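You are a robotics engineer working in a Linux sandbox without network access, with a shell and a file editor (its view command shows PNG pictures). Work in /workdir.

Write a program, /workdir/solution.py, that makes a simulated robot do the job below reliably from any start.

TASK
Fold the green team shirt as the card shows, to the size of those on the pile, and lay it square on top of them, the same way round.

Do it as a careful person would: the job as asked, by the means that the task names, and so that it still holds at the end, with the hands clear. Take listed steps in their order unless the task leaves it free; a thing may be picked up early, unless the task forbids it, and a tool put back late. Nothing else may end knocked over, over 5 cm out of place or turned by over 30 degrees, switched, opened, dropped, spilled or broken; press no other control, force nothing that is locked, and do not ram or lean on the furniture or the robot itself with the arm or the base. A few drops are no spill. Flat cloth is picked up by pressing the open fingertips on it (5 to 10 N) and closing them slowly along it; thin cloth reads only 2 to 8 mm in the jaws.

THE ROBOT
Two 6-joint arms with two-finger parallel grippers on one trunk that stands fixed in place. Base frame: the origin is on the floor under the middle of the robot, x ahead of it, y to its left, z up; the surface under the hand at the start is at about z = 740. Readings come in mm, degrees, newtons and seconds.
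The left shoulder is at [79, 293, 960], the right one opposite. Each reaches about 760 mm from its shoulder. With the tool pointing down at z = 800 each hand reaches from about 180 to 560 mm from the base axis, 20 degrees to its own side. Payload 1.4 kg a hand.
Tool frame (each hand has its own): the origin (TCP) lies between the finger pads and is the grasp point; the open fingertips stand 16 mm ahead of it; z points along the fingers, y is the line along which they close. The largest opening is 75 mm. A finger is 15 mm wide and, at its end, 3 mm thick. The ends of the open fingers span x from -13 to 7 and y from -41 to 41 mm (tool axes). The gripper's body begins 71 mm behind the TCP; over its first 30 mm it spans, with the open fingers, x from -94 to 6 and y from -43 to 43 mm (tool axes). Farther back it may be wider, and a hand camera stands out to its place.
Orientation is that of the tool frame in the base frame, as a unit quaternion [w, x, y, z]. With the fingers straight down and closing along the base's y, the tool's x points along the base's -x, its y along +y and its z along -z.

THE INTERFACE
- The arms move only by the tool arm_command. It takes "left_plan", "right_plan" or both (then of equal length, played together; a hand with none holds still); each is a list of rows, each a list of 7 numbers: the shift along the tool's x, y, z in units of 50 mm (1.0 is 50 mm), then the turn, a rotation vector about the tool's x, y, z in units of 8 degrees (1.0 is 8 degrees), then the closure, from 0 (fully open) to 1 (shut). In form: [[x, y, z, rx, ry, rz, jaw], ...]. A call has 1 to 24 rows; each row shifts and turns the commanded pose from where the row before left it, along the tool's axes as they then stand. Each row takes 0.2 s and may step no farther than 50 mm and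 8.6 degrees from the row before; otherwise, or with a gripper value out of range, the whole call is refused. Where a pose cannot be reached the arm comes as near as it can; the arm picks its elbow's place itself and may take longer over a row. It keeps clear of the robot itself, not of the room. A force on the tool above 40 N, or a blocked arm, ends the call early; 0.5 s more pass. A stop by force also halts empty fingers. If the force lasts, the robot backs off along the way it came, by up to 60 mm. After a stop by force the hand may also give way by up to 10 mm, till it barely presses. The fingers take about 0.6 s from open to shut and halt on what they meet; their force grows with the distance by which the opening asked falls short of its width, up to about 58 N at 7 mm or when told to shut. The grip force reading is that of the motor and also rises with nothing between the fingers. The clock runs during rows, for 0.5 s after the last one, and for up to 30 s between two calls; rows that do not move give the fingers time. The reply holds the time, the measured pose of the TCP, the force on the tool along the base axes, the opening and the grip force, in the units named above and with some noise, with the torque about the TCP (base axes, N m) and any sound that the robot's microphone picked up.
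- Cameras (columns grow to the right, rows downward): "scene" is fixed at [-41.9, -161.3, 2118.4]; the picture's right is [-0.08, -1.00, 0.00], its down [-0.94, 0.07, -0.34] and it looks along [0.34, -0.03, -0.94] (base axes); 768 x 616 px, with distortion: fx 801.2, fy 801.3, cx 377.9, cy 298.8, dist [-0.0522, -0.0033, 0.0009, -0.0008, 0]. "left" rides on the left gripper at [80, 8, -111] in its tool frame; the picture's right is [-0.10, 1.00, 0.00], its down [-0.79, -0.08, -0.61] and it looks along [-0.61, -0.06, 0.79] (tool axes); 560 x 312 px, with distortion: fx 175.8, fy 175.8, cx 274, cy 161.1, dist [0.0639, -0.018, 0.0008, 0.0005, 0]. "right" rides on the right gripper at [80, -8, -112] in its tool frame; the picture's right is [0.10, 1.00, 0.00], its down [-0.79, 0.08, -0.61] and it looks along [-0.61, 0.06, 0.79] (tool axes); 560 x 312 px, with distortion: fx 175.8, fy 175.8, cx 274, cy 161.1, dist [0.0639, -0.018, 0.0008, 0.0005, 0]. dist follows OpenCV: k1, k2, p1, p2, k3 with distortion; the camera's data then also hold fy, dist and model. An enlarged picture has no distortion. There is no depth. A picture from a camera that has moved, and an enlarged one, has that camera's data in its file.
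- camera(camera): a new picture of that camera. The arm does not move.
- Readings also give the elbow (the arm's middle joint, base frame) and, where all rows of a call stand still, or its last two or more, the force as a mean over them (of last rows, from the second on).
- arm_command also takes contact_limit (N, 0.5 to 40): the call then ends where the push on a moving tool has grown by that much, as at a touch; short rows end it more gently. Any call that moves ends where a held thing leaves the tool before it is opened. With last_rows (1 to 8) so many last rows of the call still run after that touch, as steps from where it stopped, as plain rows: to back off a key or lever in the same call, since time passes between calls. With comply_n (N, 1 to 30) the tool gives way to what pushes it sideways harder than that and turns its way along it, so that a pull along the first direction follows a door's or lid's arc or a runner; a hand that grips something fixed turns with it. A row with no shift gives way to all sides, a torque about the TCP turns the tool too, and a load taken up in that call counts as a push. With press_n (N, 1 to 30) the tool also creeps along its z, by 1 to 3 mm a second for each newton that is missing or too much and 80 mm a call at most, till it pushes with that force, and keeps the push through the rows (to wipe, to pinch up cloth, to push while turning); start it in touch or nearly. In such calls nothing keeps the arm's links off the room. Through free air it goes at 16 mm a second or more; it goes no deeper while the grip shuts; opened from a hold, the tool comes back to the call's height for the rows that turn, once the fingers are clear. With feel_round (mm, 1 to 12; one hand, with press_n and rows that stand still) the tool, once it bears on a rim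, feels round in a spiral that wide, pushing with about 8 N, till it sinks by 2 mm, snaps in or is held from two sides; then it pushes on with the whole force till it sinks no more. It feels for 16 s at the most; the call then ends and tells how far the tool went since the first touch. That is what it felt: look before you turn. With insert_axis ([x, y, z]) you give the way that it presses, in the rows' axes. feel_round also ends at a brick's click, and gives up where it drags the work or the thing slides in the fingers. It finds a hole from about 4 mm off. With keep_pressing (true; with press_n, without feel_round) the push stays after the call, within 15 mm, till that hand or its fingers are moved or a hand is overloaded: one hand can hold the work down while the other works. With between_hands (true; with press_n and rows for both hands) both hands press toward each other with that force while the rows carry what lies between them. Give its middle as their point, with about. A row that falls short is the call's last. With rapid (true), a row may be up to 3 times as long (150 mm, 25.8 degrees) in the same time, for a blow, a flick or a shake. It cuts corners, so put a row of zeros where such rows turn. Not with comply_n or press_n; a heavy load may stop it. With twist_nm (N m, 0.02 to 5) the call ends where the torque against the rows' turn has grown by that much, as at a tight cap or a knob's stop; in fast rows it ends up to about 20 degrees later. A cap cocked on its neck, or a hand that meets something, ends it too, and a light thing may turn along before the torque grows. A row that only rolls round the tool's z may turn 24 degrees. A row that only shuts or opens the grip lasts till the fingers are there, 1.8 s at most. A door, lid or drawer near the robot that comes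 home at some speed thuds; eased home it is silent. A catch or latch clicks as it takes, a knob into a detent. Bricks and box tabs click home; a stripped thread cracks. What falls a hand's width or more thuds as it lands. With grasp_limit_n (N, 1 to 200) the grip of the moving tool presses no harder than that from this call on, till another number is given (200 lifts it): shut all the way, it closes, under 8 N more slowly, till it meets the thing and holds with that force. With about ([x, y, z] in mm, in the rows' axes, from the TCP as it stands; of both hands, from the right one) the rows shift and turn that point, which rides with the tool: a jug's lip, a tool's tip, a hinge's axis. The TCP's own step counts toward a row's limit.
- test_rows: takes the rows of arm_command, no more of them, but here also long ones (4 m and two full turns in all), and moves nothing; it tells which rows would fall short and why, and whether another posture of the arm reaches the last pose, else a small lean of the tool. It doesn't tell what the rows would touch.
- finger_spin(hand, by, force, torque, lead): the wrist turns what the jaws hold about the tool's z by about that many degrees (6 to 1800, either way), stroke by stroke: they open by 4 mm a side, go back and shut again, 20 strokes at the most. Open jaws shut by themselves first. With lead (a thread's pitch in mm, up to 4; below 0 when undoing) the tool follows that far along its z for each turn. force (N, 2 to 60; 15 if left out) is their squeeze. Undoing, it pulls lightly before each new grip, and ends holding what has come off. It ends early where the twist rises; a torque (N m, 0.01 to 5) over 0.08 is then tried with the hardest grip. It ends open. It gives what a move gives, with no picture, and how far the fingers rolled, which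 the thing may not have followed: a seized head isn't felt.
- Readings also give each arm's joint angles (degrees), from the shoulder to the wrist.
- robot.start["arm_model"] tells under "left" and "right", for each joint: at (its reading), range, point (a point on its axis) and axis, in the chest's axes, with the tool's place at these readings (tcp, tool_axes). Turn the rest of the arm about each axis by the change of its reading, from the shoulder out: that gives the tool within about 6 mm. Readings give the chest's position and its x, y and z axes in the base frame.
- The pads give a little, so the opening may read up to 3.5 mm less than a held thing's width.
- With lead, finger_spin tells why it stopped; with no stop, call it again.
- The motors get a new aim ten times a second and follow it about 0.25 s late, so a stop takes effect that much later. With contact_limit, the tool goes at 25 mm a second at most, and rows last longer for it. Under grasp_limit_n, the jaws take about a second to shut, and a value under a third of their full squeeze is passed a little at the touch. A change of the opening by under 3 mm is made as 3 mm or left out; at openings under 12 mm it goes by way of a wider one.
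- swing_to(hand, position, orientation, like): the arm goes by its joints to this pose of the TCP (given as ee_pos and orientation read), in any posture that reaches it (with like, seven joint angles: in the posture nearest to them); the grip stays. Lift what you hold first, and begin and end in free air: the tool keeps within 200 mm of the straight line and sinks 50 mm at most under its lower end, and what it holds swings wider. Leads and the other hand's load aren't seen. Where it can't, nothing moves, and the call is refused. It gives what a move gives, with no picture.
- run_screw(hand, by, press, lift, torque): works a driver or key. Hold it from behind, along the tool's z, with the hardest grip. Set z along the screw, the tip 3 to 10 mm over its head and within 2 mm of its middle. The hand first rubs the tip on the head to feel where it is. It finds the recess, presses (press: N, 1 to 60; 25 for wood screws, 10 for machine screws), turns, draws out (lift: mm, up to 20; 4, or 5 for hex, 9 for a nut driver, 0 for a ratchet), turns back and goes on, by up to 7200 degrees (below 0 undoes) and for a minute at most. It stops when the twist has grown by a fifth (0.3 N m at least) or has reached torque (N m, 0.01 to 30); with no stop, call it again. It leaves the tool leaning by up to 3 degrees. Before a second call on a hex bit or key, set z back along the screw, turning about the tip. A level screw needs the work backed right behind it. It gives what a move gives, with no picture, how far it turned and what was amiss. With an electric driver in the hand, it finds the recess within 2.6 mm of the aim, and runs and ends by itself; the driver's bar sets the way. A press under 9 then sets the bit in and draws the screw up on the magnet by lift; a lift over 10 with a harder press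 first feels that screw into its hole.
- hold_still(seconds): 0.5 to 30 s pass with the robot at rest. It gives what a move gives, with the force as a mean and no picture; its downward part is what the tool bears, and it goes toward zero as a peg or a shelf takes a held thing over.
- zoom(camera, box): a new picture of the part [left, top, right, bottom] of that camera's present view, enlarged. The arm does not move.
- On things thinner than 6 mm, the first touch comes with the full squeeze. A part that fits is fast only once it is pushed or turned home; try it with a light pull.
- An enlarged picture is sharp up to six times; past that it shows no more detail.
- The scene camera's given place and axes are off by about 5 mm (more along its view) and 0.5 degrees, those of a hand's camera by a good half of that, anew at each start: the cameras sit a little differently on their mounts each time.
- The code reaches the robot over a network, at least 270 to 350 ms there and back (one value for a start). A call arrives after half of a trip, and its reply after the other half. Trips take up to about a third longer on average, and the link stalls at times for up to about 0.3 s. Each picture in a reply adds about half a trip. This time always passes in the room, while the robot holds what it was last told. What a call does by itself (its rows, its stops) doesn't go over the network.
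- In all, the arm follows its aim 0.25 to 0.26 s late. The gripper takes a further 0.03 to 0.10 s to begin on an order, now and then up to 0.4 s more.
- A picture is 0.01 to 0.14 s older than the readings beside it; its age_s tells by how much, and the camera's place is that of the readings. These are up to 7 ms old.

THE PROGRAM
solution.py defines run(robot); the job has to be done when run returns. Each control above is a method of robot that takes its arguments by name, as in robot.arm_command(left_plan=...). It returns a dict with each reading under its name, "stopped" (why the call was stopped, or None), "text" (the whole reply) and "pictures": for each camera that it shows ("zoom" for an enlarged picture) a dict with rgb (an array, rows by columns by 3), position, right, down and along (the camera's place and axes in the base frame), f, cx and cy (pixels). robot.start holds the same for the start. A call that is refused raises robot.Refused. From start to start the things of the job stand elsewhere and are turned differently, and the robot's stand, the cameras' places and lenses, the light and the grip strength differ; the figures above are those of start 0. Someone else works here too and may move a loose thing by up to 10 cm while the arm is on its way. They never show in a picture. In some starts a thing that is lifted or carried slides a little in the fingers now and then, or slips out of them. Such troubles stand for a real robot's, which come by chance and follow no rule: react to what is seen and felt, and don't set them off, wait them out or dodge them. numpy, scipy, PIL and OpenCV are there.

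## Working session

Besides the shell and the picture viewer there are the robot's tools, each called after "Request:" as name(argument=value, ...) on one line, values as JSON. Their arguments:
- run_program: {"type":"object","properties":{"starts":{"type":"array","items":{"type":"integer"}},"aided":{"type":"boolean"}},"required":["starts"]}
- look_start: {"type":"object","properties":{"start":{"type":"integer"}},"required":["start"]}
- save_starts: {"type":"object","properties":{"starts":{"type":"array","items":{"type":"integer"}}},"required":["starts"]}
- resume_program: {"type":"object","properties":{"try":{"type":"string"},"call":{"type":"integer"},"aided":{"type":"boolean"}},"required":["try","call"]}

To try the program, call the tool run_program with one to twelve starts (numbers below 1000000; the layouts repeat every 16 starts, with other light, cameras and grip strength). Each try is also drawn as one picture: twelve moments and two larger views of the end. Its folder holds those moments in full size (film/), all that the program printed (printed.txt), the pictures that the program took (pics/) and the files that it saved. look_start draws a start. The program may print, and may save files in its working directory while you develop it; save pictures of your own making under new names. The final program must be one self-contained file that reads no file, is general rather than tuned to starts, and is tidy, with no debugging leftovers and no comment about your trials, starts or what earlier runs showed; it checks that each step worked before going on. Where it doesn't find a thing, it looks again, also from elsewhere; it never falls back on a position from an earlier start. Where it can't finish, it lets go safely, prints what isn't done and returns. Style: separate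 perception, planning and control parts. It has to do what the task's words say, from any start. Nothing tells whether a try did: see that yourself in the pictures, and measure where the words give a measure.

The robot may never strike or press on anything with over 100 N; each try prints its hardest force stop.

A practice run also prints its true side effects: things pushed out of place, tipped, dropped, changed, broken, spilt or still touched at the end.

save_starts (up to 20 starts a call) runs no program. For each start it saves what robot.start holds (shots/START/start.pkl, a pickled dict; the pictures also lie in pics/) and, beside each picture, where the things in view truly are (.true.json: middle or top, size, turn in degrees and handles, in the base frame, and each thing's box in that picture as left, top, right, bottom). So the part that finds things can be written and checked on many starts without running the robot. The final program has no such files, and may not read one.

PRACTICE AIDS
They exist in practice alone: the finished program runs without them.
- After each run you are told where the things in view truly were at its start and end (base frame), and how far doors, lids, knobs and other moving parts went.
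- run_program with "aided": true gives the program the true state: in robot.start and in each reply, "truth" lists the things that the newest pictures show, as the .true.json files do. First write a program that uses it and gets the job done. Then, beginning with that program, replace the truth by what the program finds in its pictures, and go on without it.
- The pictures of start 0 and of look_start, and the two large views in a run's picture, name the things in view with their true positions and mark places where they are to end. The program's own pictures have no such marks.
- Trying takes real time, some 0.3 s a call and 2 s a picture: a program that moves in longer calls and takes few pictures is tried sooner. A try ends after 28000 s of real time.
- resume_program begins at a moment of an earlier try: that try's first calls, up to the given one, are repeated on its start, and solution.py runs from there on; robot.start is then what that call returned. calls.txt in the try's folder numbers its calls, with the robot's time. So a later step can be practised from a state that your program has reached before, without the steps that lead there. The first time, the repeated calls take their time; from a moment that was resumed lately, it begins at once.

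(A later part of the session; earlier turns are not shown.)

```bash
cd /workdir && cat src/b_perception.py
```

```text
# -------------------------------------------------------------- perception

HALF_SHIRT = [(0, 182), (294, 181), (281, 217), (378, 280), (418, 220),
              (452, 158), (486, 73), (498, 57), (486, 31), (481, 0)]
RIM = TABLE + 4                               # the height of the spread shirt's rim
DISC_AREA = 520.0
MAP_CELL = 8.0
MAP_X, MAP_Y = np.meshgrid(np.arange(0, 1000, MAP_CELL),
                           np.arange(-900, 900, MAP_CELL), indexing="ij")


def mirrored(half):
    """A closed outline from its left half, given from hem to collar."""
    return np.array(list(half) + [(u, -v) for u, v in half[::-1] if v], float)


def spread_outline(_size=()):
    return mirrored(HALF_SHIRT)


def strip_outline(size):
    """The shirt with its sides in; size is its width at hem and shoulders."""
    hem, shoulder = np.divide(size, 2)
    top = np.interp(shoulder, [73, 158], [486, 452])
    return mirrored([(0, hem), (280, (hem + 2 * shoulder) / 3), (top, shoulder)] + HALF_SHIRT[6:])


def collar_outline(size):
    """The top end of that strip, which stays on the table as the hem rises."""
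    outline = strip_outline(size)[1:-1]
    outline[[0, -1], 0] = 385
    return outline


def packet_outline(size):
    """The folded shirt about its middle; size is its length and width."""
    u, v = np.divide(size, 2)
    return mirrored([(-u, v - 10), (10 - u, v), (u - 15, v), (u, v - 15)])


def sample(image, pixels):
    x, y = np.nan_to_num(pixels, nan=-9).astype(np.float32).reshape(-1, 2).T
    return cv2.remap(image, x[None], y[None], cv2.INTER_LINEAR).reshape(pixels.shape[:-1])


class SceneCamera:
    """The fixed camera; error is a shift and a turn of its given place."""

    spread = np.array([6, 6, 8, 0.5, 0.5, 0.5], float)

    def __init__(self):
        self.error = np.zeros(6)

    def stance(self, position, axes):
        return position, axes

    def place(self, stance, error):
        return stance[0] + error[:3], turned(error[3:]) @ stance[1]


class HandCamera:
    """A camera on a gripper; it shares the errors of its arm."""

    spread = Arm.spread

    def __init__(self, arm, tool, picture):
        self.arm, self.error = arm, arm.error
        self.offset = tool[1].T @ (np.asarray(picture["position"]) - tool[0])
        self.axes = tool[1].T @ picture_axes(picture)

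    def stance(self, position, axes):
        tool = axes @ self.axes.T
        return inverse(self.arm.hand, position - tool @ self.offset, tool)[0]

    def place(self, stance, error):
        position, axes = self.arm.pose(stance, error)
        return position + axes @ (self.offset + error[9:]), axes @ self.axes


def picture_axes(picture):
    return np.column_stack([picture[k] for k in ("right", "down", "along")])


class View:
    """One picture: which pixels are cloth or table, and where the two meet."""

    def __init__(self, camera, picture):
        self.camera = camera
        self.stance = camera.stance(np.asarray(picture["position"], float),
                                    picture_axes(picture))
        self.lens = np.array([[picture["f"], 0, picture["cx"]],
                              [0, picture.get("fy", picture["f"]), picture["cy"]],
                              [0, 0, 1]], float)
        self.dist = np.array(picture.get("dist", np.zeros(5)), float)
        self.rgb = cv2.GaussianBlur(picture["rgb"].astype(np.float32), (0, 0), 0.7)
        red, green, blue = cv2.split(self.rgb)
        self.greenness = (green - (red + blue) / 2) / (red + green + blue + 10)
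        self.pale = np.minimum(np.minimum(red, green), blue)
        self.cloth = (self.greenness > 0.11) & (green > 1.15 * red)
        self.table = (self.greenness < 0.045) & (self.pale > 90)
        self.rim, self.beyond_rim = self._find_rim()

    def _find_rim(self):
        """Rays to the cloth's rim against the table, and to a pixel outside."""
        mask = self.cloth.astype(np.uint8)
        contours = cv2.findContours(mask, cv2.RETR_LIST, cv2.CHAIN_APPROX_NONE)[0]
        contours = [c[::3, 0] for c in contours if len(c) > 60]
        if not contours:
            return np.zeros((0, 3)), np.zeros((0, 3))
        pixels = np.concatenate(contours).astype(np.float32)
        soft = cv2.GaussianBlur(mask.astype(np.float32), (0, 0), 1.5)
        normal = -stacked(*[sample(cv2.Sobel(soft, -1, *d), pixels) for d in ((1, 0), (0, 1))])
        normal /= norm(normal)[:, None] + 1e-9
        inside, outside, farther = (sample(self.pale, pixels + k * normal) for k in (-3, 4, 12))
        bright = np.maximum(1.8 * inside + 15, 75)
        lit, shaded = outside > bright, (farther > bright) & (outside > inside)
        keep = (lit | shaded) & (sample(self.greenness, pixels + 4 * normal) < 0.05)
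        profile = stacked(*[sample(self.pale, pixels + k * normal)
                            for k in np.arange(-2, 3.1, 0.5)])
        share = np.clip((profile - inside[:, None]) / (outside - inside + 1e-6)[:, None], 0, 1)
        pixels = (pixels + normal * np.where(lit, 3.25 - 0.5 * share.sum(1), 0.5)[:, None])[keep]
        return self.rays(pixels), self.rays(pixels + normal[keep])

    def rays(self, pixels):
        if len(pixels) == 0:
            return np.zeros((0, 3))
        flat = cv2.undistortPoints(np.asarray(pixels, float)[:, None], self.lens, self.dist)
        return stacked(*flat[:, 0].T, 1)

    def place(self, error=None):
        return self.camera.place(self.stance, self.camera.error if error is None else error)

    def land(self, rays, height, error=None):
        """Where these rays meet a level plane."""
        origin, axes = self.place(error)
        way = rays @ axes.T
        return origin + way * ((height - origin[2]) / np.minimum(way[:, 2:], -1e-3))

    def pixels(self, points):
        origin, axes = self.place()
        local = (points - origin) @ axes
        flat = local[..., :2] / np.where(local[..., 2:] > 1, local[..., 2:], np.nan)
        r2 = dot(flat, flat)
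        r2 = np.where(r2 < 3.6, r2, np.nan)
        flat = flat * (1 + self.dist[0] * r2 + self.dist[1] * r2 ** 2)[..., None]
        return flat * np.diag(self.lens)[:2] + self.lens[:2, 2]

    def hide(self, corners):
        """Leave out whatever shows within the solid that has these corners."""
        corners = np.asarray(corners, float)
        between = np.linspace(corners[:, None], corners[None], 9).reshape(-1, 3)
        pixels = self.pixels(between)
        pixels = pixels[np.isfinite(pixels).all(1)]
        if len(pixels) < 3:
            return
        mask = np.zeros(self.cloth.shape, np.uint8)
        cv2.fillConvexPoly(mask, cv2.convexHull(pixels.astype(np.int32)), 1)
        self.cloth, self.table = self.cloth & (mask == 0), self.table & (mask == 0)
        if len(self.rim):
            origin, axes = self.place()
            keep = sample(mask, self.pixels(origin + 100 * self.rim @ axes.T)) == 0
            self.rim, self.beyond_rim = self.rim[keep], self.beyond_rim[keep]

    def from_above(self, image, points):
        x, y = cv2.split(np.nan_to_num(self.pixels(points), nan=-9).astype(np.float32))
        return cv2.remap(image, x, y, cv2.INTER_LINEAR)


def cloth_map(views, height):
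    """A map of the table: 1 where cloth shows, -1 where the bare top does."""
    grid = stacked(MAP_X, MAP_Y, height)
    votes = [view.from_above(view.cloth.astype(np.float32) - view.table, grid) for view in views]
    return np.clip(np.sum(votes, 0), -1, 1)


def search(seen, outline, yaws, near, radius):
    """The place near a point at which an outline best matches the map.

    Returns its frame and a score, which is 1 for a full and perfect view.
    """
    half = int(norm(outline).max() / MAP_CELL) + 5
    allowed = np.hypot(MAP_X - near[0], MAP_Y - near[1]) <= radius
    best = (None, -np.inf)
    for yaw in yaws:
        corners = Frame((0, 0), yaw).at(*outline.T)[:, [1, 0]] / MAP_CELL + half
        inside = np.zeros((2 * half + 1,) * 2, np.uint8)
        cv2.fillPoly(inside, [np.round(corners * 16).astype(np.int32)], 1, shift=4)
        band = cv2.dilate(inside, np.ones((7, 7), np.uint8)) - inside
        kernel = (inside / inside.sum() - band / band.sum()).astype(np.float32) / 2
        score = cv2.filter2D(seen, -1, kernel, borderType=cv2.BORDER_CONSTANT)
        cell = np.unravel_index(np.where(allowed, score, -9).argmax(), score.shape)
        if score[cell] > best[1]:
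            best = Frame((MAP_X[cell], MAP_Y[cell]), yaw), float(score[cell])
    return best


def outline_sides(outline):
    """The start, the span and the outward normal of each side."""
    span = np.roll(outline, -1, 0) - outline
    return outline, span, stacked(-span[:, 1], span[:, 0]) / (norm(span)[:, None] + 1e-9)


def match_rim(view, frame, outline, height, gate, error=None):
    """Pair rim points with the outline's sides.

    Returns which points, their sides, their noise, and how far outside they
    seem because a thick edge, seen aslant, hides the table behind it.
    """
    points = frame.uv(view.land(view.rim, height, error))
    outward = frame.uv(view.land(view.beyond_rim, height, error)) - points
    start, span, normal = outline_sides(outline)
    origin = view.place(error)[0]
    slant = (points - frame.uv(origin)) @ normal.T / (origin[2] - height)
    blur = (height - RIM) * np.maximum(slant, -0.3 * slant)
    bulge = (height - RIM) * (np.hypot(1, slant) - 1 + 0.5 * np.maximum(slant, 0))
    offset = points[:, None] - start - bulge[..., None] * normal
    share = np.clip(dot(offset, span) / (dot(span, span) + 1e-9), 0, 1)
    distance = norm(offset - share[..., None] * span)
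    step = outward @ normal.T
    distance[step < 0.45 * norm(outward)[:, None]] = np.inf
    pairs = np.arange(len(points)), distance.argmin(1)
    pixel = step[pairs]
    index = np.flatnonzero((distance[pairs] < gate * np.clip(pixel, 1, 2.5)) & (pixel < 7))
    noise = norm(stacked(pixel, 1.5, blur[pairs]))
    return index, pairs[1][index], noise[index], bulge[pairs][index]


Fit = namedtuple("Fit", "frame size doubt support")


def fit_outline(views, frame, shape, size=(), leeway=(), height=RIM,
                gates=(20, 14, 9, 6, 4, 4), calibrate=False):
    """Lay an outline, shape(size), on the rims that the views show.

    leeway says how far each size may differ from the given one. With
    calibrate, the cameras' errors are found too. The result also holds the
    doubt that is left in x, y and yaw, and the rim points on each side.
    """
    cameras = list(dict.fromkeys(v.camera for v in views)) if calibrate else []
    own = 3 + len(size)
    ends = np.cumsum([own] + [len(c.error) for c in cameras])
    slot = {c: slice(a, b) for c, a, b in zip(cameras, ends, ends[1:])}
    x = np.concatenate([frame.origin[:2], [frame.yaw], size] + [c.error for c in cameras])
    expected = np.concatenate([x[:own], np.zeros(len(x) - own)])
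    spread = np.concatenate([[40, 40, 12], leeway] + [c.spread for c in cameras])

    def error(view, x):
        return x[slot[view.camera]] if calibrate else None

    def misfit(points, sides, x):
        start, _, normal = outline_sides(shape(x[3:own]))
        return dot(Frame(x, x[2]).uv(points) - start[sides], normal[sides])

    for gate in gates:
        stiffness = np.diag(spread ** -2.0)
        pull = (expected - x) / spread ** 2
        outline = shape(x[3:own])
        support = np.zeros(len(outline), int)
        for view in (v for v in views if len(v.rim)):
            index, sides, noise, bulge = match_rim(view, Frame(x, x[2]), outline, height, gate, error(view, x))
            if len(index) < 8:
                continue
            support += np.bincount(sides, minlength=len(outline))
            points = view.land(view.rim[index], height, error(view, x))
            now = misfit(points, sides, x)
            slope = np.zeros((len(index), len(x)))
            for k, nudged in enumerate(x + 0.01 * np.eye(len(x))):
                if k < own:
                    slope[:, k] = (misfit(points, sides, nudged) - now) / 0.01
                elif slot[view.camera].start <= k < slot[view.camera].stop:
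                    moved = view.land(view.rim[index], height, error(view, nudged))
                    slope[:, k] = (misfit(moved, sides, x) - now) / 0.01
            now -= bulge
            weight = min(1, 30 / len(index)) / noise ** 2 / (1 + (now / noise / gate * 3) ** 2)
            stiffness += slope.T @ (slope * weight[:, None])
            pull -= slope.T @ (now * weight)
        x = x + np.linalg.solve(stiffness, pull)
    for camera in cameras:
        camera.error[:] = x[slot[camera]]
    doubt = np.sqrt(np.diag(np.linalg.inv(stiffness)))[:3]
    return Fit(Frame(x, x[2]), x[3:own], doubt, support)


def see_print(view, height):
    """The chest prints in a view, taken to lie level at about this height.

    Each is a frame at the print's disc, with u pointing away from its line of
    text, and the size of a pixel there.
    """
    red, green, blue = cv2.split(view.rgb)
    yellow = (blue < 0.55 * green) & (red > 0.92 * green) & (red > 70)
    _, _, stats, middles = cv2.connectedComponentsWithStats(yellow.astype(np.uint8))
    found = []
    for area, middle in zip(stats[1:, cv2.CC_STAT_AREA], middles[1:]):
        disc, right, below = view.land(view.rays(middle + np.eye(3, 2, -1)), height)
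        pixel = np.sqrt(norm(np.cross(right - disc, below - disc)))
        if area < 12 or not 0.45 < area * pixel ** 2 / DISC_AREA < 1.8:
            continue
        ring = disc + np.array([[16], [26]])[..., None] * heading(np.arange(0, 360, 10))
        if view.from_above(view.greenness, ring)[1].mean() < 0.1:
            continue
        white, ground = np.median(view.from_above(view.pale, ring), 1)
        yaws = np.arange(0, 360, 2.0)
        reach, along = np.arange(-54, -17, 2.0), np.r_[-56:-19:2, 20:57:2]
        grid = (disc + reach[:, None, None, None] * heading(yaws)[:, None]
                + along[:, None] * heading(yaws + 90)[:, None])
        ink = view.from_above(view.pale, grid.reshape(len(reach), -1, 3))
        ink = ink.reshape(len(reach), len(yaws), 2, -1).mean(-1) - ground
        line = (ink[7:12].mean(0) - np.maximum(ink[:3].mean(0), ink[-3:].mean(0))).min(-1)
        if white < ground + 30 or line.max() < 0.12 * (white - ground):
            continue
        ink = np.maximum(ink[:, line.argmax()] - 0.3 * line.max(), 1e-3)
        right_end, left_end = reach @ ink / ink.sum(0)
        yaw = yaws[line.argmax()] + np.degrees((right_end - left_end) / 76)
        found.append((Frame(disc, yaw, height), pixel))
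    return found


def locate_print(views, height, near, radius, doubt=15.0):
    """The frame of the print near a point, or None if no view shows one.

    Its height is found from the views too; doubt is how far from the given
    height it may be.
    """
    stiffness, pull = np.diag([0, 0, doubt ** -2.0]), UP * height / doubt ** 2
    facing = np.zeros(3)
    for view in views:
        for frame, pixel in see_print(view, height):
            if norm(frame.uv(near)) < radius:
                way = frame.origin - view.place()[0]
                weight = 1 / (1 + pixel ** 2 + (dot(way, way) / 250 ** 2))
                across = weight * (np.eye(3) - np.outer(way, way) / dot(way, way))
                stiffness, pull = stiffness + across, pull + across @ frame.origin
                facing += weight * frame.u
    if not facing.any():
        return None
    disc = np.linalg.solve(stiffness, pull)
    return Frame(disc, bearing(facing), disc[2])


def mismatch(views, frame, outline, height, slack=12):
    """The areas in cm2 of bare table in an outline, and of cloth around it."""
    low = outline.min(0) - 90
    u, v = np.mgrid[low[0]:outline[:, 0].max() + 50:4, low[1]:outline[:, 1].max() + 90:4]
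    inside = np.zeros(u.shape, np.uint8)
    cv2.fillPoly(inside, [np.round((outline - low)[:, ::-1] * 4).astype(np.int32)], 1, shift=4)
    brush = np.ones((slack // 2 + 1,) * 2, np.uint8)
    grid = frame.at(u, v, height - frame.origin[2])
    cloth = sum(view.from_above(view.cloth.astype(np.float32), grid) for view in views)
    table = sum(view.from_above(view.table.astype(np.float32), grid) for view in views)
    missing = (cv2.erode(inside, brush) > 0) & (table > cloth + 0.5)
    extra = (cv2.dilate(inside, brush) == 0) & (cloth > 0.5) & (table < 0.5)
    _, labels = cv2.connectedComponents((extra | (cv2.dilate(inside, brush) > 0)).astype(np.uint8))
    return 0.16 * missing.sum(), 0.16 * (extra & (labels == labels[inside > 0][0])).sum()
```

```bash
cd /workdir && cat src/c_planning.py
```

```text
# ---------------------------------------------------------------- planning

Pose = namedtuple("Pose", "position axes gap")
OPEN = 75.0
FOLDED = np.array([244.0, 215.0, 21.0])       # length, width, thickness
CORNERS = np.array([[1, 1], [1, -1], [-1, -1], [-1, 1]])
SHIRT_MIDDLE = np.array([255.0, 0.0])
ROOM = 8.0                                    # the margin that a path should keep


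def fingertips(axes):
    """The tool point with which the ends of the fingers meet the table."""
    return stacked(-7 * np.clip(6 * axes[..., 2, 0], -1, 1), 0, 16)


def blades(axes):
    """The middle of the fingers' long edges, as a tool point."""
    return np.broadcast_to([-51.0, 0.0, -19.0], axes.shape[:-1])


def placed(point, axes, gap=OPEN, touch=fingertips):
    return Pose(point - dot(axes, touch(axes)[..., None, :]), axes, gap)


def touching(pose, touch=fingertips):
    return pose.position + pose.axes @ touch(pose.axes)


def shifted(pose, shift=0.0, gap=None):
    return Pose(pose.position + shift, pose.axes, pose.gap if gap is None else gap)


def pressed(arm, pose, force, touch=fingertips):
    """The aim that holds a pose against the table with that force."""
    joints = arm.pressing(arm.joints(pose.position, pose.axes), touch(pose.axes), force)
    return Pose(*arm.pose(joints), pose.gap)


def line(a, b, rows):
    turn = turn_between(a.axes, b.axes)
    return [Pose(a.position + s * (b.position - a.position), a.axes @ turned(s * turn),
                 a.gap + s * (b.gap - a.gap)) for s in np.arange(1, rows + 1) / rows]


def rows_between(a, b, step=49.0, turn=8.5):
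    return int(max(norm(a.position - b.position) / step,
                   norm(turn_between(a.axes, b.axes)) / turn)) + 1


def swing(arm, a, b, rows=None):
    """A path through free air along which the joints move evenly."""
    rows = rows or rows_between(a, b, 42, 7.5)
    first, last = arm.joints(a.position, a.axes), arm.joints(b.position, b.axes)
    return [Pose(*arm.pose(first + s * (last - first)), a.gap + s * (b.gap - a.gap))
            for s in np.arange(1, rows + 1) / rows]


def room(arm, path):
    return arm.margin(np.array([p.position for p in path]), np.array([p.axes for p in path])).min()


def stroke_room(arm, path):
    """The room along a path on the table, and above both its ends."""
    return room(arm, path + [shifted(path[k], 70 * UP) for k in (0, -1)])


def steer(arm, points, wish, leeway, touch=fingertips):
    """The angles nearest to the wished ones at which the arm follows the points.

    leeway gives a step and a number of steps for each of yaw, lean and roll.
    """
    points = np.atleast_2d(points)
    steps = np.stack(np.meshgrid(*[np.arange(-n, n + 1) for _, n in leeway]), -1).reshape(-1, 3)
    angles = np.broadcast_to(wish, points.shape)[:, None] + steps * [s for s, _ in leeway]
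    poses = placed(points[:, None], orient(angles), touch=touch)
    cost = dot(steps, steps) + 30 * np.maximum(ROOM - arm.margin(poses.position, poses.axes), 0)
    total, before = cost[0], []
    if len(points) > 1:
        jump = 4.0 * norm(steps[:, None] - steps) ** 2
        for here in cost[1:]:
            before.append((total[:, None] + jump).argmin(0))
            total = (total[:, None] + jump).min(0) + here
    choice = [total.argmin()]
    for links in before[::-1]:
        choice.insert(0, links[choice[0]])
    return angles[np.arange(len(points)), choice]


def follow(points, angles, gap=0.0, touch=fingertips):
    return [placed(p, axes, gap, touch) for p, axes in zip(points, orient(angles))]


class Grip:
    """A pinch: one finger stays at the point, the other gathers cloth up to it."""

    def __init__(self, arm, point, outward, angles, opening, touch=fingertips):
        self.arm, self.point, self.opening, self.touch = arm, point, opening, touch
        self.angles, self.axes = angles, orient(angles)
        self.outward = self.axes[:, 1] * np.sign(self.axes[:, 1] @ outward)

    def pose(self, height=0.0, gap=None):
        gap = self.opening if gap is None else gap
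        level = self.outward * [1, 1, 0]
        lift = height + abs(self.outward[2]) * gap / 2
        return placed(self.point + level * gap / 2 + UP * lift, self.axes, gap, self.touch)

    def approach(self):
        return [self.pose(70), self.pose(50), self.pose(30)]

    def closing(self, force):
        start, end = (pressed(self.arm, self.pose(0, gap), force, self.touch)
                      for gap in (self.opening, 0))
        return (line(self.pose(30), self.pose(), 3) + line(self.pose(), start, 2) + [start]
                + line(start, end, 6) + [end] * 2)


def letting_go(end, onward, sweep, back):
    """Open away from the cloth, brush its gathered edge out and rise."""
    across = end.axes[:, 1] * np.sign(end.axes[:, 1] @ onward)
    opened = shifted(end, 15 * across + UP * max(0, -30 * across[2]), 30.0)
    swept = shifted(opened, sweep * onward)
    return (line(end, opened, 2) + [opened] + line(opened, swept, 3)
            + line(swept, shifted(swept, back + 45 * UP), 2))


def arc(start, end, rise, rows):
    """Points of a half turn from start to end; rise is 1 for a half circle."""
    angle = np.linspace(0, np.pi, rows + 1)[:, None]
    return (start + (end - start) * (1 - np.cos(angle)) / 2
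            + UP * rise * norm(end - start) / 2 * np.sin(angle))


Flip = namedtuple("Flip", "grip carry release room")


def plan_flip(arm, shirt, side, start, end, opening, wish, leeway, rise, sweep, rows, bow=0.0):
    """Pinch the shirt at (u, v) on one side and turn that part over, inward."""
    inward = -side * shirt.v
    here, there = shirt.at(start[0], side * start[1]), shirt.at(end[0], side * end[1], end[2])
    first, = steer(arm, here - inward * opening / 2, wish, leeway[:2] + [(1, 0)])
    last, = steer(arm, there + inward * (sweep + 12), [2 * shirt.yaw - first[0], wish[1], 20 * side], leeway)
    grip = Grip(arm, here, -inward, first, opening)
    points = arc(here + 8 * UP, there, rise, rows) + bow * np.sin(np.linspace(0, np.pi, rows + 1))[:, None] * shirt.u
    carry = follow(points, np.linspace(first, last, rows + 1))
    outward = heading(bearing(there - BASE[arm.hand]))
    back = -35 * outward * (norm(there - BASE[arm.hand]) > 500)
    release = letting_go(carry[-1], inward, sweep, back)
    return Flip(grip, carry, release, room(arm, grip.approach() + [grip.pose()] + carry + release))


def plan_sleeve(arm, shirt, side):
    """Take a sleeve by its cuff and lay it across, the shirt's side with it."""
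    return plan_flip(arm, shirt, side, (359, 231), (359 + TUNE.du, FOLDED[1] - 231 - TUNE.over, 18), 46,
                     (shirt.yaw + 25 * side, 8, 0), [(5, 5), (8, 6), (8, 6)], TUNE.rise, 35, 16, TUNE.bow)


def best_plan(planner, arms, shirt, side):
    """The plan for the arm on that side, or for the other if it has more room."""
    near, far = (planner(arms[hand], shirt, side) for hand in list(SIDE)[::side])
    return near if near.room >= min(far.room, ROOM - 2) else far


BITE = 32.0                                   # how far from an edge it is pinched


def plan_edge_grips(arms, edge, outward, width, lean, bite=BITE):
    """Pinches near both ends of an edge, the hands leaning apart to clear one another.

    The edge's u points away from the robot; outward is 1 if that is off the cloth.
    """
    grips = {}
    for hand, side in SIDE.items():
        point = edge.at(-outward * bite, side * (width / 2 - TUNE.inset))
        angles, = steer(arms[hand], point + 24 * outward * edge.u + 50 * (outward > 0) * UP, (edge.yaw - 90 * side, lean, 0),
                        [(1, 0), (1, 0), (3, 8)])
        grips[hand] = Grip(arms[hand], point, outward * edge.u, angles, bite + 16)
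    return grips


def edge_room(arms, edge, outward):
    grips = plan_edge_grips(arms, edge, outward, FOLDED[1], 25)
    return min(room(g.arm, g.approach()[1:] + [g.pose()]) for g in grips.values())


def plan_pair(grips, middles, yaws, tilts=0.0, taut=None):
    """Carry both pinches along a path of their midpoint, the edge taut between.

    A tilt swings the fingers away from the robot.
    """
    lifted = np.clip((np.maximum.accumulate(middles[:, 2]) - TABLE) / 60, 0, 1)
    half = norm(grips["left"].point - grips["right"].point) / 2 + (TUNE.taut if taut is None else taut) * lifted
    yaws, paths = np.broadcast_to(yaws, half.shape), {}
    for hand, grip in grips.items():
        side = SIDE[hand]
        points = middles + side * half[:, None] * heading(yaws + 90)
        wish = stacked(yaws - 90 * side, grip.angles[1], side * tilts)
        paths[hand] = follow(points, steer(grip.arm, points, wish, [(1, 0), (1, 0), (4, 12)]))
    return paths


def pair_room(grips, paths):
    return min(room(grips[hand].arm, path) for hand, path in paths.items())


def plan_slide(arms, shirt, shift):
    """Draw the spread shirt along by a fingertip near its leading edge."""
    way = shift / norm(shift)
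    start, span, _ = outline_sides(spread_outline())
    rim = np.linspace(start, start + span, 30).reshape(-1, 2) - SHIRT_MIDDLE
    lead = rim[np.argmax(rim @ way / norm(rim))] * 0.85 + SHIRT_MIDDLE
    points = shirt.at(*np.linspace(lead, lead + shift, int(norm(shift) / 12) + 3).T)
    plans = []
    for arm in arms.values():
        yaw = bearing(points[0] - BASE[arm.hand])
        angles = max((steer(arm, p, (yaw, 5, 0), [(1, 0), (4, 12), (1, 0)])[0] for p in points[[0, -1]]),
                     key=lambda a: abs(a[1] - 5))
        path = follow(points, [angles] * len(points))
        plans.append((min(room(arm, path + [shifted(path[0], 70 * UP)]), ROOM) - abs(angles[1]) / 20, arm, path))
    return max(plans, key=lambda plan: plan[0])[1:]


def working_room(arms, shirt):
    """The least room that any pinch on the spread shirt would leave."""
    least = edge_room(arms, shirt, -1) - 8
    for side in (-1, 1):
        if least > -4:
            least = min(least, best_plan(plan_sleeve, arms, shirt, side).room)
    return least


def choose_shift(arms, shirt):
    """The shortest slide (u, v) that brings the whole shirt within easy reach."""
    if working_room(arms, shirt) >= 2:
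        return np.zeros(2)
    best = np.array([250.0, np.clip(shirt.origin[1], -60, 200)])
    shifts = [shirt.uv(best + [x, y]) for x in (0, 12, -10) for y in (0, -25, 25)]
    rooms = [min(working_room(arms, shirt.moved(*s)), 3) - abs(s[1]) / 25 for s in shifts]
    return shifts[np.argmax(rooms)]


SPIN_GAIN = 0.73
HANG = 215.0


def plan_spin(arm, packet, goal):
    """Turn and shift the packet under the open fingertips; it lags the turn."""
    turn = np.clip(wrap(goal.yaw - packet.yaw) / SPIN_GAIN, -200, 200)
    rows = int(max(abs(turn) / 8, norm(goal.origin - packet.origin) / 20)) + 3
    points = np.linspace(packet.at(0, 0, 8), goal.at(0, 0, 8), rows)
    yaws = bearing(points - BASE[arm.hand]).mean() + turn * np.linspace(-0.5, 0.5, rows)
    angles = steer(arm, points, stacked(yaws, 13, 0), [(1, 0), (3, 6), (3, 2)])
    return follow(points, angles, OPEN)


def fold_edge(packet):
    """The fold of a packet that lies with its collar towards the robot."""
    return packet.frame.moved(-packet.size[0] / 2, 0, 180)


def lay_points(pile):
    """Down behind the pile, then forward over it so that the collar trails."""
    share = np.linspace(0, 1, 15)
    far, near = FOLDED[0] / 2 + 25, TUNE.stop - FOLDED[0] / 2
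    low = TUNE.z1 + (HANG - 35 - TUNE.z1) * (1 - np.minimum(share / 0.9, 1) ** TUNE.ex)
    points = pile.at(np.r_[far - 40, far, far + 5, far + (near - far) * share], 0,
                     np.r_[HANG + 25, HANG + 20, HANG - 5, low])
    return points, np.r_[0, 0, 0, share] * TUNE.tip


def plan_lay(grips, edge, pile):
    """Peel the packet off the table, carry it over and lay it on the pile."""
    lay, tilts = lay_points(pile)
    start = (grips["left"].point + grips["right"].point) / 2 + 8 * UP
    top = edge.at(-110, 0, lay[0, 2] - TABLE)
    angle = np.linspace(0, np.pi / 2, 12)[:, None]
    lift = start + (top - start) * ([1, 1, 0] * (1 - np.cos(angle)) + UP * np.sin(angle))
    share = (1 - np.cos(np.linspace(0, np.pi, 14)[1:-1])) / 2
    carry = top + share[:, None] * (lay[0] - top)
    yaws = edge.yaw + wrap(pile.yaw - edge.yaw) * np.r_[np.zeros(len(lift)), share, np.ones(len(lay))]
    paths = plan_pair(grips, np.r_[lift, carry, lay], yaws, np.r_[np.zeros(len(lift) + len(carry)), tilts], TUNE.ltaut)
    cuts = np.cumsum([0, len(lift), len(carry) + 3, len(lay) - 3])
    return [{hand: path[a:b] for hand, path in paths.items()} for a, b in zip(cuts, cuts[1:])]


def lay_room(arms, pile):
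    """The least room that the two hands have while they lay the packet on this pile."""
    grips = plan_edge_grips(arms, Frame((480, 0), 0), 1, FOLDED[1], 22)
    points, tilts = lay_points(pile)
    points = np.r_[points[[1, 3, 10, -1]], pile.at([-135, -125], 0, [25, 75])]
    return pair_room(grips, plan_pair(grips, points, pile.yaw, tilts[[1, 3, 10, -1, -1, 0]]))


def choose_pile_place(arms, pile):
    """The nearest place for the pile at which both hands reach all over it."""
    places = [Frame((x, y), np.clip(pile.yaw, -13, 8), pile.origin[2])
              for x in range(360, 430, 20) for y in range(-300, -90, 20)]
    for place in sorted(places, key=lambda p: norm(p.origin - pile.origin)):
        if min(lay_room(arms, place.moved(u, v)) for u, v in ((-12, -12), (12, -12))) >= 4:
            return place
    raise GiveUp("there is no place at which both hands reach the pile")


def clearance(packet, pile):
    """The gap between a packet and a pile that lie at these frames."""
    corners = CORNERS * FOLDED[:2] / 2
    rim = np.linspace(corners, np.roll(corners, 1, 0), 8).reshape(-1, 2)
    return (abs(pile.uv(packet.at(*rim.T))) - FOLDED[:2] / 2).max(1).min()


def choose_turning_place(place):
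    """Where to leave the packet: collar towards the robot, beside the pile's place."""
    goals = [Frame((378, y), 165) for y in range(60, 200, 10)]
    return next((goal for goal in goals if clearance(goal, place) > 60), goals[-1])


def plan_drag(arm, start, goal, height, touch=fingertips):
    """Slide the pile under the open fingers, which stand across its way."""
    rows = int(norm(goal.origin - start.origin) / 16) + 4
    share = np.linspace(0, 1, rows)
    share = (share + (1 - np.cos(np.pi * share)) / 2) / 2
    points = start.at(0, 0, height) + share[:, None] * (goal.origin - start.origin)
    swing = bearing(points - BASE[arm.hand]).mean()
    across = np.clip(wrap(2 * (bearing(goal.origin - start.origin) - swing)) / 2, -70, 70)
    plans = []
    for yaw in (across, 70, -70, 35, -35, 0):
        wish = stacked(swing + yaw + wrap(goal.yaw - start.yaw) * (share - 0.5), -39.5 * (touch is blades), 0)
        angles = steer(arm, points, wish, [(1, 0), (4, 6 * (touch is fingertips)), (1, 0)], touch)
        path = follow(points, angles, OPEN, touch)
        plans.append((min(stroke_room(arm, path), ROOM), path))
    return max(plans, key=lambda plan: plan[0])[1]
```

```bash
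cd /workdir && cat src/d_control.py; cat dev/tune.py dev/hooks.py dev/x2.py dev/build.sh
```

```text
# ----------------------------------------------------------------- control

class Stopped(Exception):
    """A move ended early."""


def plan_rows(start, path):
    """The rows of arm_command that lead from a pose along a path."""
    return [[float(x) for x in (*a.axes.T @ (b.position - a.position) / 50,
                                *turn_between(a.axes, b.axes) / 8,
                                np.clip(1 - b.gap / OPEN, 0, 1))]
            for a, b in zip([start] + path, path)]


class Body:
    """The robot's arms and cameras, driven in true poses rather than readings."""

    def __init__(self, robot):
        self.robot, self.state = robot, robot.start
        self.arms = {hand: Arm(hand) for hand in SIDE}
        self.aims = {hand: self._reading(hand) for hand in SIDE}
        self.cameras = {hand: HandCamera(self.arms[hand], self.aims[hand], self.state["pictures"][hand])
                        for hand in SIDE}
        self.cameras["scene"] = SceneCamera()

    def _reading(self, hand):
        w, x, y, z = self.state[hand + "_orientation"]
        return Pose(np.array(self.state[hand + "_ee_pos"], float),
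                    Rotation.from_quat([x, y, z, w]).as_matrix(), self.opening(hand))

    def _true(self, hand, pose):
        return Pose(*self.arms[hand].pose(inverse(hand, pose.position, pose.axes)[0]), pose.gap)

    def _motor(self, hand, pose):
        return Pose(*forward(hand, self.arms[hand].joints(pose.position, pose.axes)), pose.gap)

    def aim(self, hand):
        """Where the hand was last sent."""
        return self._true(hand, self.aims[hand])

    def pose(self, hand):
        """Where the hand has got to."""
        return self._true(hand, self._reading(hand))

    def opening(self, hand):
        return float(self.state[hand + "_opening"])

    def look(self, *names):
        return [View(self.cameras[name], self.robot.camera(camera=name)["pictures"][name])
                for name in names]

    def reaches(self, paths):
        """Whether the robot itself finds every pose of these paths in reach."""
        plans = {hand + "_plan": plan_rows(self.aims[hand], [self._motor(hand, p) for p in path])
                 for hand, path in paths.items()}
        return "fall short" not in self.robot.test_rows(**plans)["text"]

    def play(self, paths):
        """Run the hands' paths together; raise Stopped if they end early."""
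        steps = {hand: [self.aims[hand]] for hand in paths}
        for k in range(max(map(len, paths.values()))):
            goals = {hand: self._motor(hand, path[min(k, len(path) - 1)]) for hand, path in paths.items()}
            rows = max(rows_between(steps[hand][-1], goals[hand]) for hand in paths)
            for hand in paths:
                steps[hand] += line(steps[hand][-1], goals[hand], rows)
        count = len(steps[hand]) - 1
        for part in np.array_split(np.arange(1, count + 1), -(-count // 24)):
            parts = {hand: steps[hand][part[0]:part[-1] + 1] for hand in paths}
            self.state = self.robot.arm_command(
                **{hand + "_plan": plan_rows(self.aims[hand], parts[hand]) for hand in paths})
            self.aims.update({hand: parts[hand][-1] for hand in paths})
            if self.state["stopped"] or "short by" in self.state["text"]:
                for hand in paths:
                    self.aims[hand] = self._reading(hand)._replace(gap=self.aims[hand].gap)
                raise Stopped(self.state["stopped"] or "a pose was out of reach")

    def swings(self, goals):
        """Paths of equal length that take the hands to these poses."""
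        rows = max(rows_between(self.aim(hand), goal, 42, 7.5) for hand, goal in goals.items())
        return {hand: swing(self.arms[hand], self.aim(hand), goal, rows) for hand, goal in goals.items()}

    def go(self, goals):
        self.play(self.swings(goals))

    def hover(self, grips):
        """Bring the opened fingers to just above their pinches."""
        paths = self.swings({grip.arm.hand: grip.approach()[0] for grip in grips})
        self.play({grip.arm.hand: paths[grip.arm.hand] + grip.approach() for grip in grips})

    def pinch(self, grips, force):
        """Press the open fingers down and close them; whether each holds cloth."""
        self.play({grip.arm.hand: grip.closing(force) for grip in grips})
        return all(self.holds(grip.arm.hand) for grip in grips)

    def holds(self, hand):
        return self.opening(hand) > 0.9

    def let_go(self, hands):
        """Open where the hands are, and lift them clear."""
        paths = {}
        for hand in hands:
            here = self.pose(hand)
            opened = shifted(here, 3 * UP, max(here.gap, 40.0))
            clear = shifted(opened, UP * max(TABLE + 170 - here.position[2], 0))
            inward = -heading(bearing(clear.position - BASE[hand]))
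            for _ in range(12):
                if inverse(hand, clear.position, clear.axes)[1] < 12:
                    clear = shifted(clear, 8 * inward)
            paths[hand] = [opened] * 4 + line(opened, clear, 6)
        self.play(paths)
from types import SimpleNamespace
TUNE=SimpleNamespace(du=4,over=0,rise=.4,bow=0,taut=10,inset=27,hforce=5,aside=6,force=6,H=270,uend=463,hsweep=30,hz1=32,spinforce=6,
  bite=34,cforce=6,ltaut=8,stop=34,z1=24,ex=1.4,tip=15,sweep=25,inforce=12,outforce=12,outz=8,blades=0)
import os,re,time,builtins,pickle,traceback,json
np.set_printoptions(precision=1,suppress=True,linewidth=220)
_m=re.search(r'start(\d+)',os.getcwd()); START=int(_m.group(1)) if _m else int(os.environ.get('START',0))
def log(*a):
    with open('log.txt','a') as f: builtins.print(*a,file=f)
T0=time.time(); D=SimpleNamespace(n=0,truth=None,pile=None,job=None,pics=[],npic=0,stack={})
def angles_of(R):
    e=Rotation.from_matrix(R*[-1,1,-1]).as_euler('ZXY',degrees=True); return np.round([e[0],-e[2],e[1]],1)
def true_frame(t):
    o=np.array(t['own_corners'])[:,:2]; o=(o[0]+o[1])/2; return Frame(o,bearing(np.array(t['neck'][:2])-o))
def local(F,t,key='own_corners'):
    return str([[*np.round(F.uv(p)).astype(int).tolist(),int(p[2]-F.origin[2])] for p in t[key]+[t['neck']]]).replace(' ','')+' top %d'%(t['top_z']-F.origin[2])
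class Proxy:
    def __init__(s,r): s.r=r; s.start=r.start; s.Refused=getattr(r,'Refused',Exception); s.note(r.start)
    def note(s,r):
        for t in r.get('truth') or []:
            if t['name']=='green team shirt': D.truth=t
            if 'folded' in t['name'] and t['centre'][2]>785: D.pile=Frame(t['centre'],t['yaw']+90,802)
            if 'folded' in t['name']: D.stack[int((t['centre'][2]-740)//21)]=(*map(int,t['centre']),int(t['yaw']+90))
    def arm_command(s,**k):
        r=s.r.arm_command(**k); D.n+=1
        if r['stopped'] or 'short' in r['text']: log('   STOP',r['stopped'],[l for l in r['text'].split('\n') if 'short' in l])
        return r
    def camera(s,**k):
        r=s.r.camera(**k); D.n+=1; s.note(r); D.pics.append((D.n,k['camera'])); return r
    def zoom(s,**k):
        r=s.r.zoom(**k); D.n+=1; s.note(r); return r
    def test_rows(s,**k):
        r=s.r.test_rows(**k); D.n+=1; log('   test',r['text'][:170].replace('\n',' ')); return r
_play=Body.play
def play(s,paths):
    try: _play(s,paths)
    finally:
        for h in paths:
            c,m,r=s.aim(h),s.pose(h),s.state
            log(f"  c{D.n} t={r['time']} rt={time.time()-T0:.0f} {h} n={len(paths[h])} room={room(s.arms[h],paths[h]):.0f} at={m.position.round()} {angles_of(m.axes).round()} err={m.position-c.position} F={r[h+'_ft_force']} op={r[h+'_opening']}")
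Body.play=play
def show(x):
    if isinstance(x,Fit): return f'{x.frame} size {x.size} doubt {x.doubt} support {x.support}'
    if isinstance(x,Frame): return str(x)+' z %.0f'%x.origin[2]
    return str(x)[:80]
def trace(name):
    f=getattr(Job,name)
    def g(s,*a,**k):
        n0=D.n; t0=time.process_time(); r=f(s,*a,**k); log(f'{name} c{n0}-{D.n} cpu {time.process_time()-t0:.1f} ->',show(r))
        if name in ('find_pile','check_pile'): log('    pile',s.pile and show(s.pile),'| true',D.pile,D.stack)
        if D.truth and isinstance(r,(Fit,Frame)):
            F=r.frame if isinstance(r,Fit) else r
            if name in('find_laid',): log('    print at',s.pile.uv(F.origin),round(wrap(F.yaw-s.pile.yaw),1),'true',local(D.pile,D.truth,'corners'),local(D.pile,D.truth),D.stack)
            else: log('    true own',local(F,D.truth),'corners',local(F,D.truth,'corners'))
        if name=='survey':
            log('    errors',*[c.error for c in s.body.cameras.values()])
        pickle.dump(dict(n=D.n,aims={h:tuple(v) for h,v in s.body.aims.items()},errors={h:c.error for h,c in s.body.cameras.items()},
            mounts={h:(s.body.cameras[h].offset,s.body.cameras[h].axes) for h in SIDE},pile=s.pile and (s.pile.origin,s.pile.yaw)),open('state.pkl','wb'))
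        return r
    setattr(Job,name,g)
for _n in 'survey find_pile find_spread flip find_strip take_edge stroke find_packet check_pile find_laid'.split():
    if hasattr(Job,_n): trace(_n)
_fit=fit_outline
def fit_outline(views,frame,*a,**k):
    r=_fit(views,frame,*a,**k); log('   fit',len(views),'views; from',frame,'->',show(r)); return r
_mis=mismatch
def mismatch(views,*a,**k):
    r=_mis(views,*a,**k)
    if len(views)>1 or r[0]>8: log('   mismatch',len(views),np.round(r))
    return r
_run=run
def run(robot):
    try: _run(Proxy(robot))
    except Exception: log(traceback.format_exc()); builtins.print(traceback.format_exc()[-400:])

def _snap(job,name,F,point,half,*cams):
    pic=job.body.robot.start['pictures']['scene']; o=np.array(pic['position']); l=(point-o)@picture_axes(pic); c=l[:2]/l[2]; c=c*(1+pic['dist'][0]*(c@c))*pic['f']+[pic['cx'],pic['cy']]; h=half*pic['f']/l[2]
    H,W=pic['rgb'].shape[:2]; c=np.clip(c,h+1,[W-h-1,H-h-1])
    for cam in cams: job.body.look(cam)
    job.body.robot.zoom(camera='scene',box=[int(c[0]-h),int(c[1]-h),int(c[0]+h),int(c[1]+h)])
    log('  snap',name,'c%d'%D.n,*(['own',local(F,D.truth),'corners',local(F,D.truth,'corners')] if D.truth else []))
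D.snap=_snap
KEYS='inforce blades outforce ex tip sweep cforce bite stop ltaut'.split()
PLAN={0:(12,0,12,1.4,15,25,6,34,34,8),1:(8,1,12,1.4,0,25,6,34,34,3),2:(16,0,16,1.4,30,10,8,34,34,8),3:(12,0,10,2,15,25,6,42,42,8),
4:(12,0,8,1,15,25,8,34,34,3),5:(8,1,12,2,30,25,6,34,34,8),6:(16,0,12,1.4,15,10,6,26,26,8),7:(12,1,18,1,0,25,8,42,42,8),
8:(12,0,16,2,0,10,6,34,34,3),10:(8,0,8,1.4,30,25,5,42,42,3),11:(12,0,12,1.4,15,25,8,26,26,3),15:(16,0,12,1,30,10,6,34,34,8)}
_v=PLAN.get(START%16,PLAN[0]); TUNE.__dict__.update(zip(KEYS,_v)); log('VARIANT',_v)
#!/bin/bash
cd /workdir; cat src/[a-e]_*.py dev/tune.py dev/hooks.py "$@" > solution.py; python -c "import ast;ast.parse(open('solution.py').read())"
```

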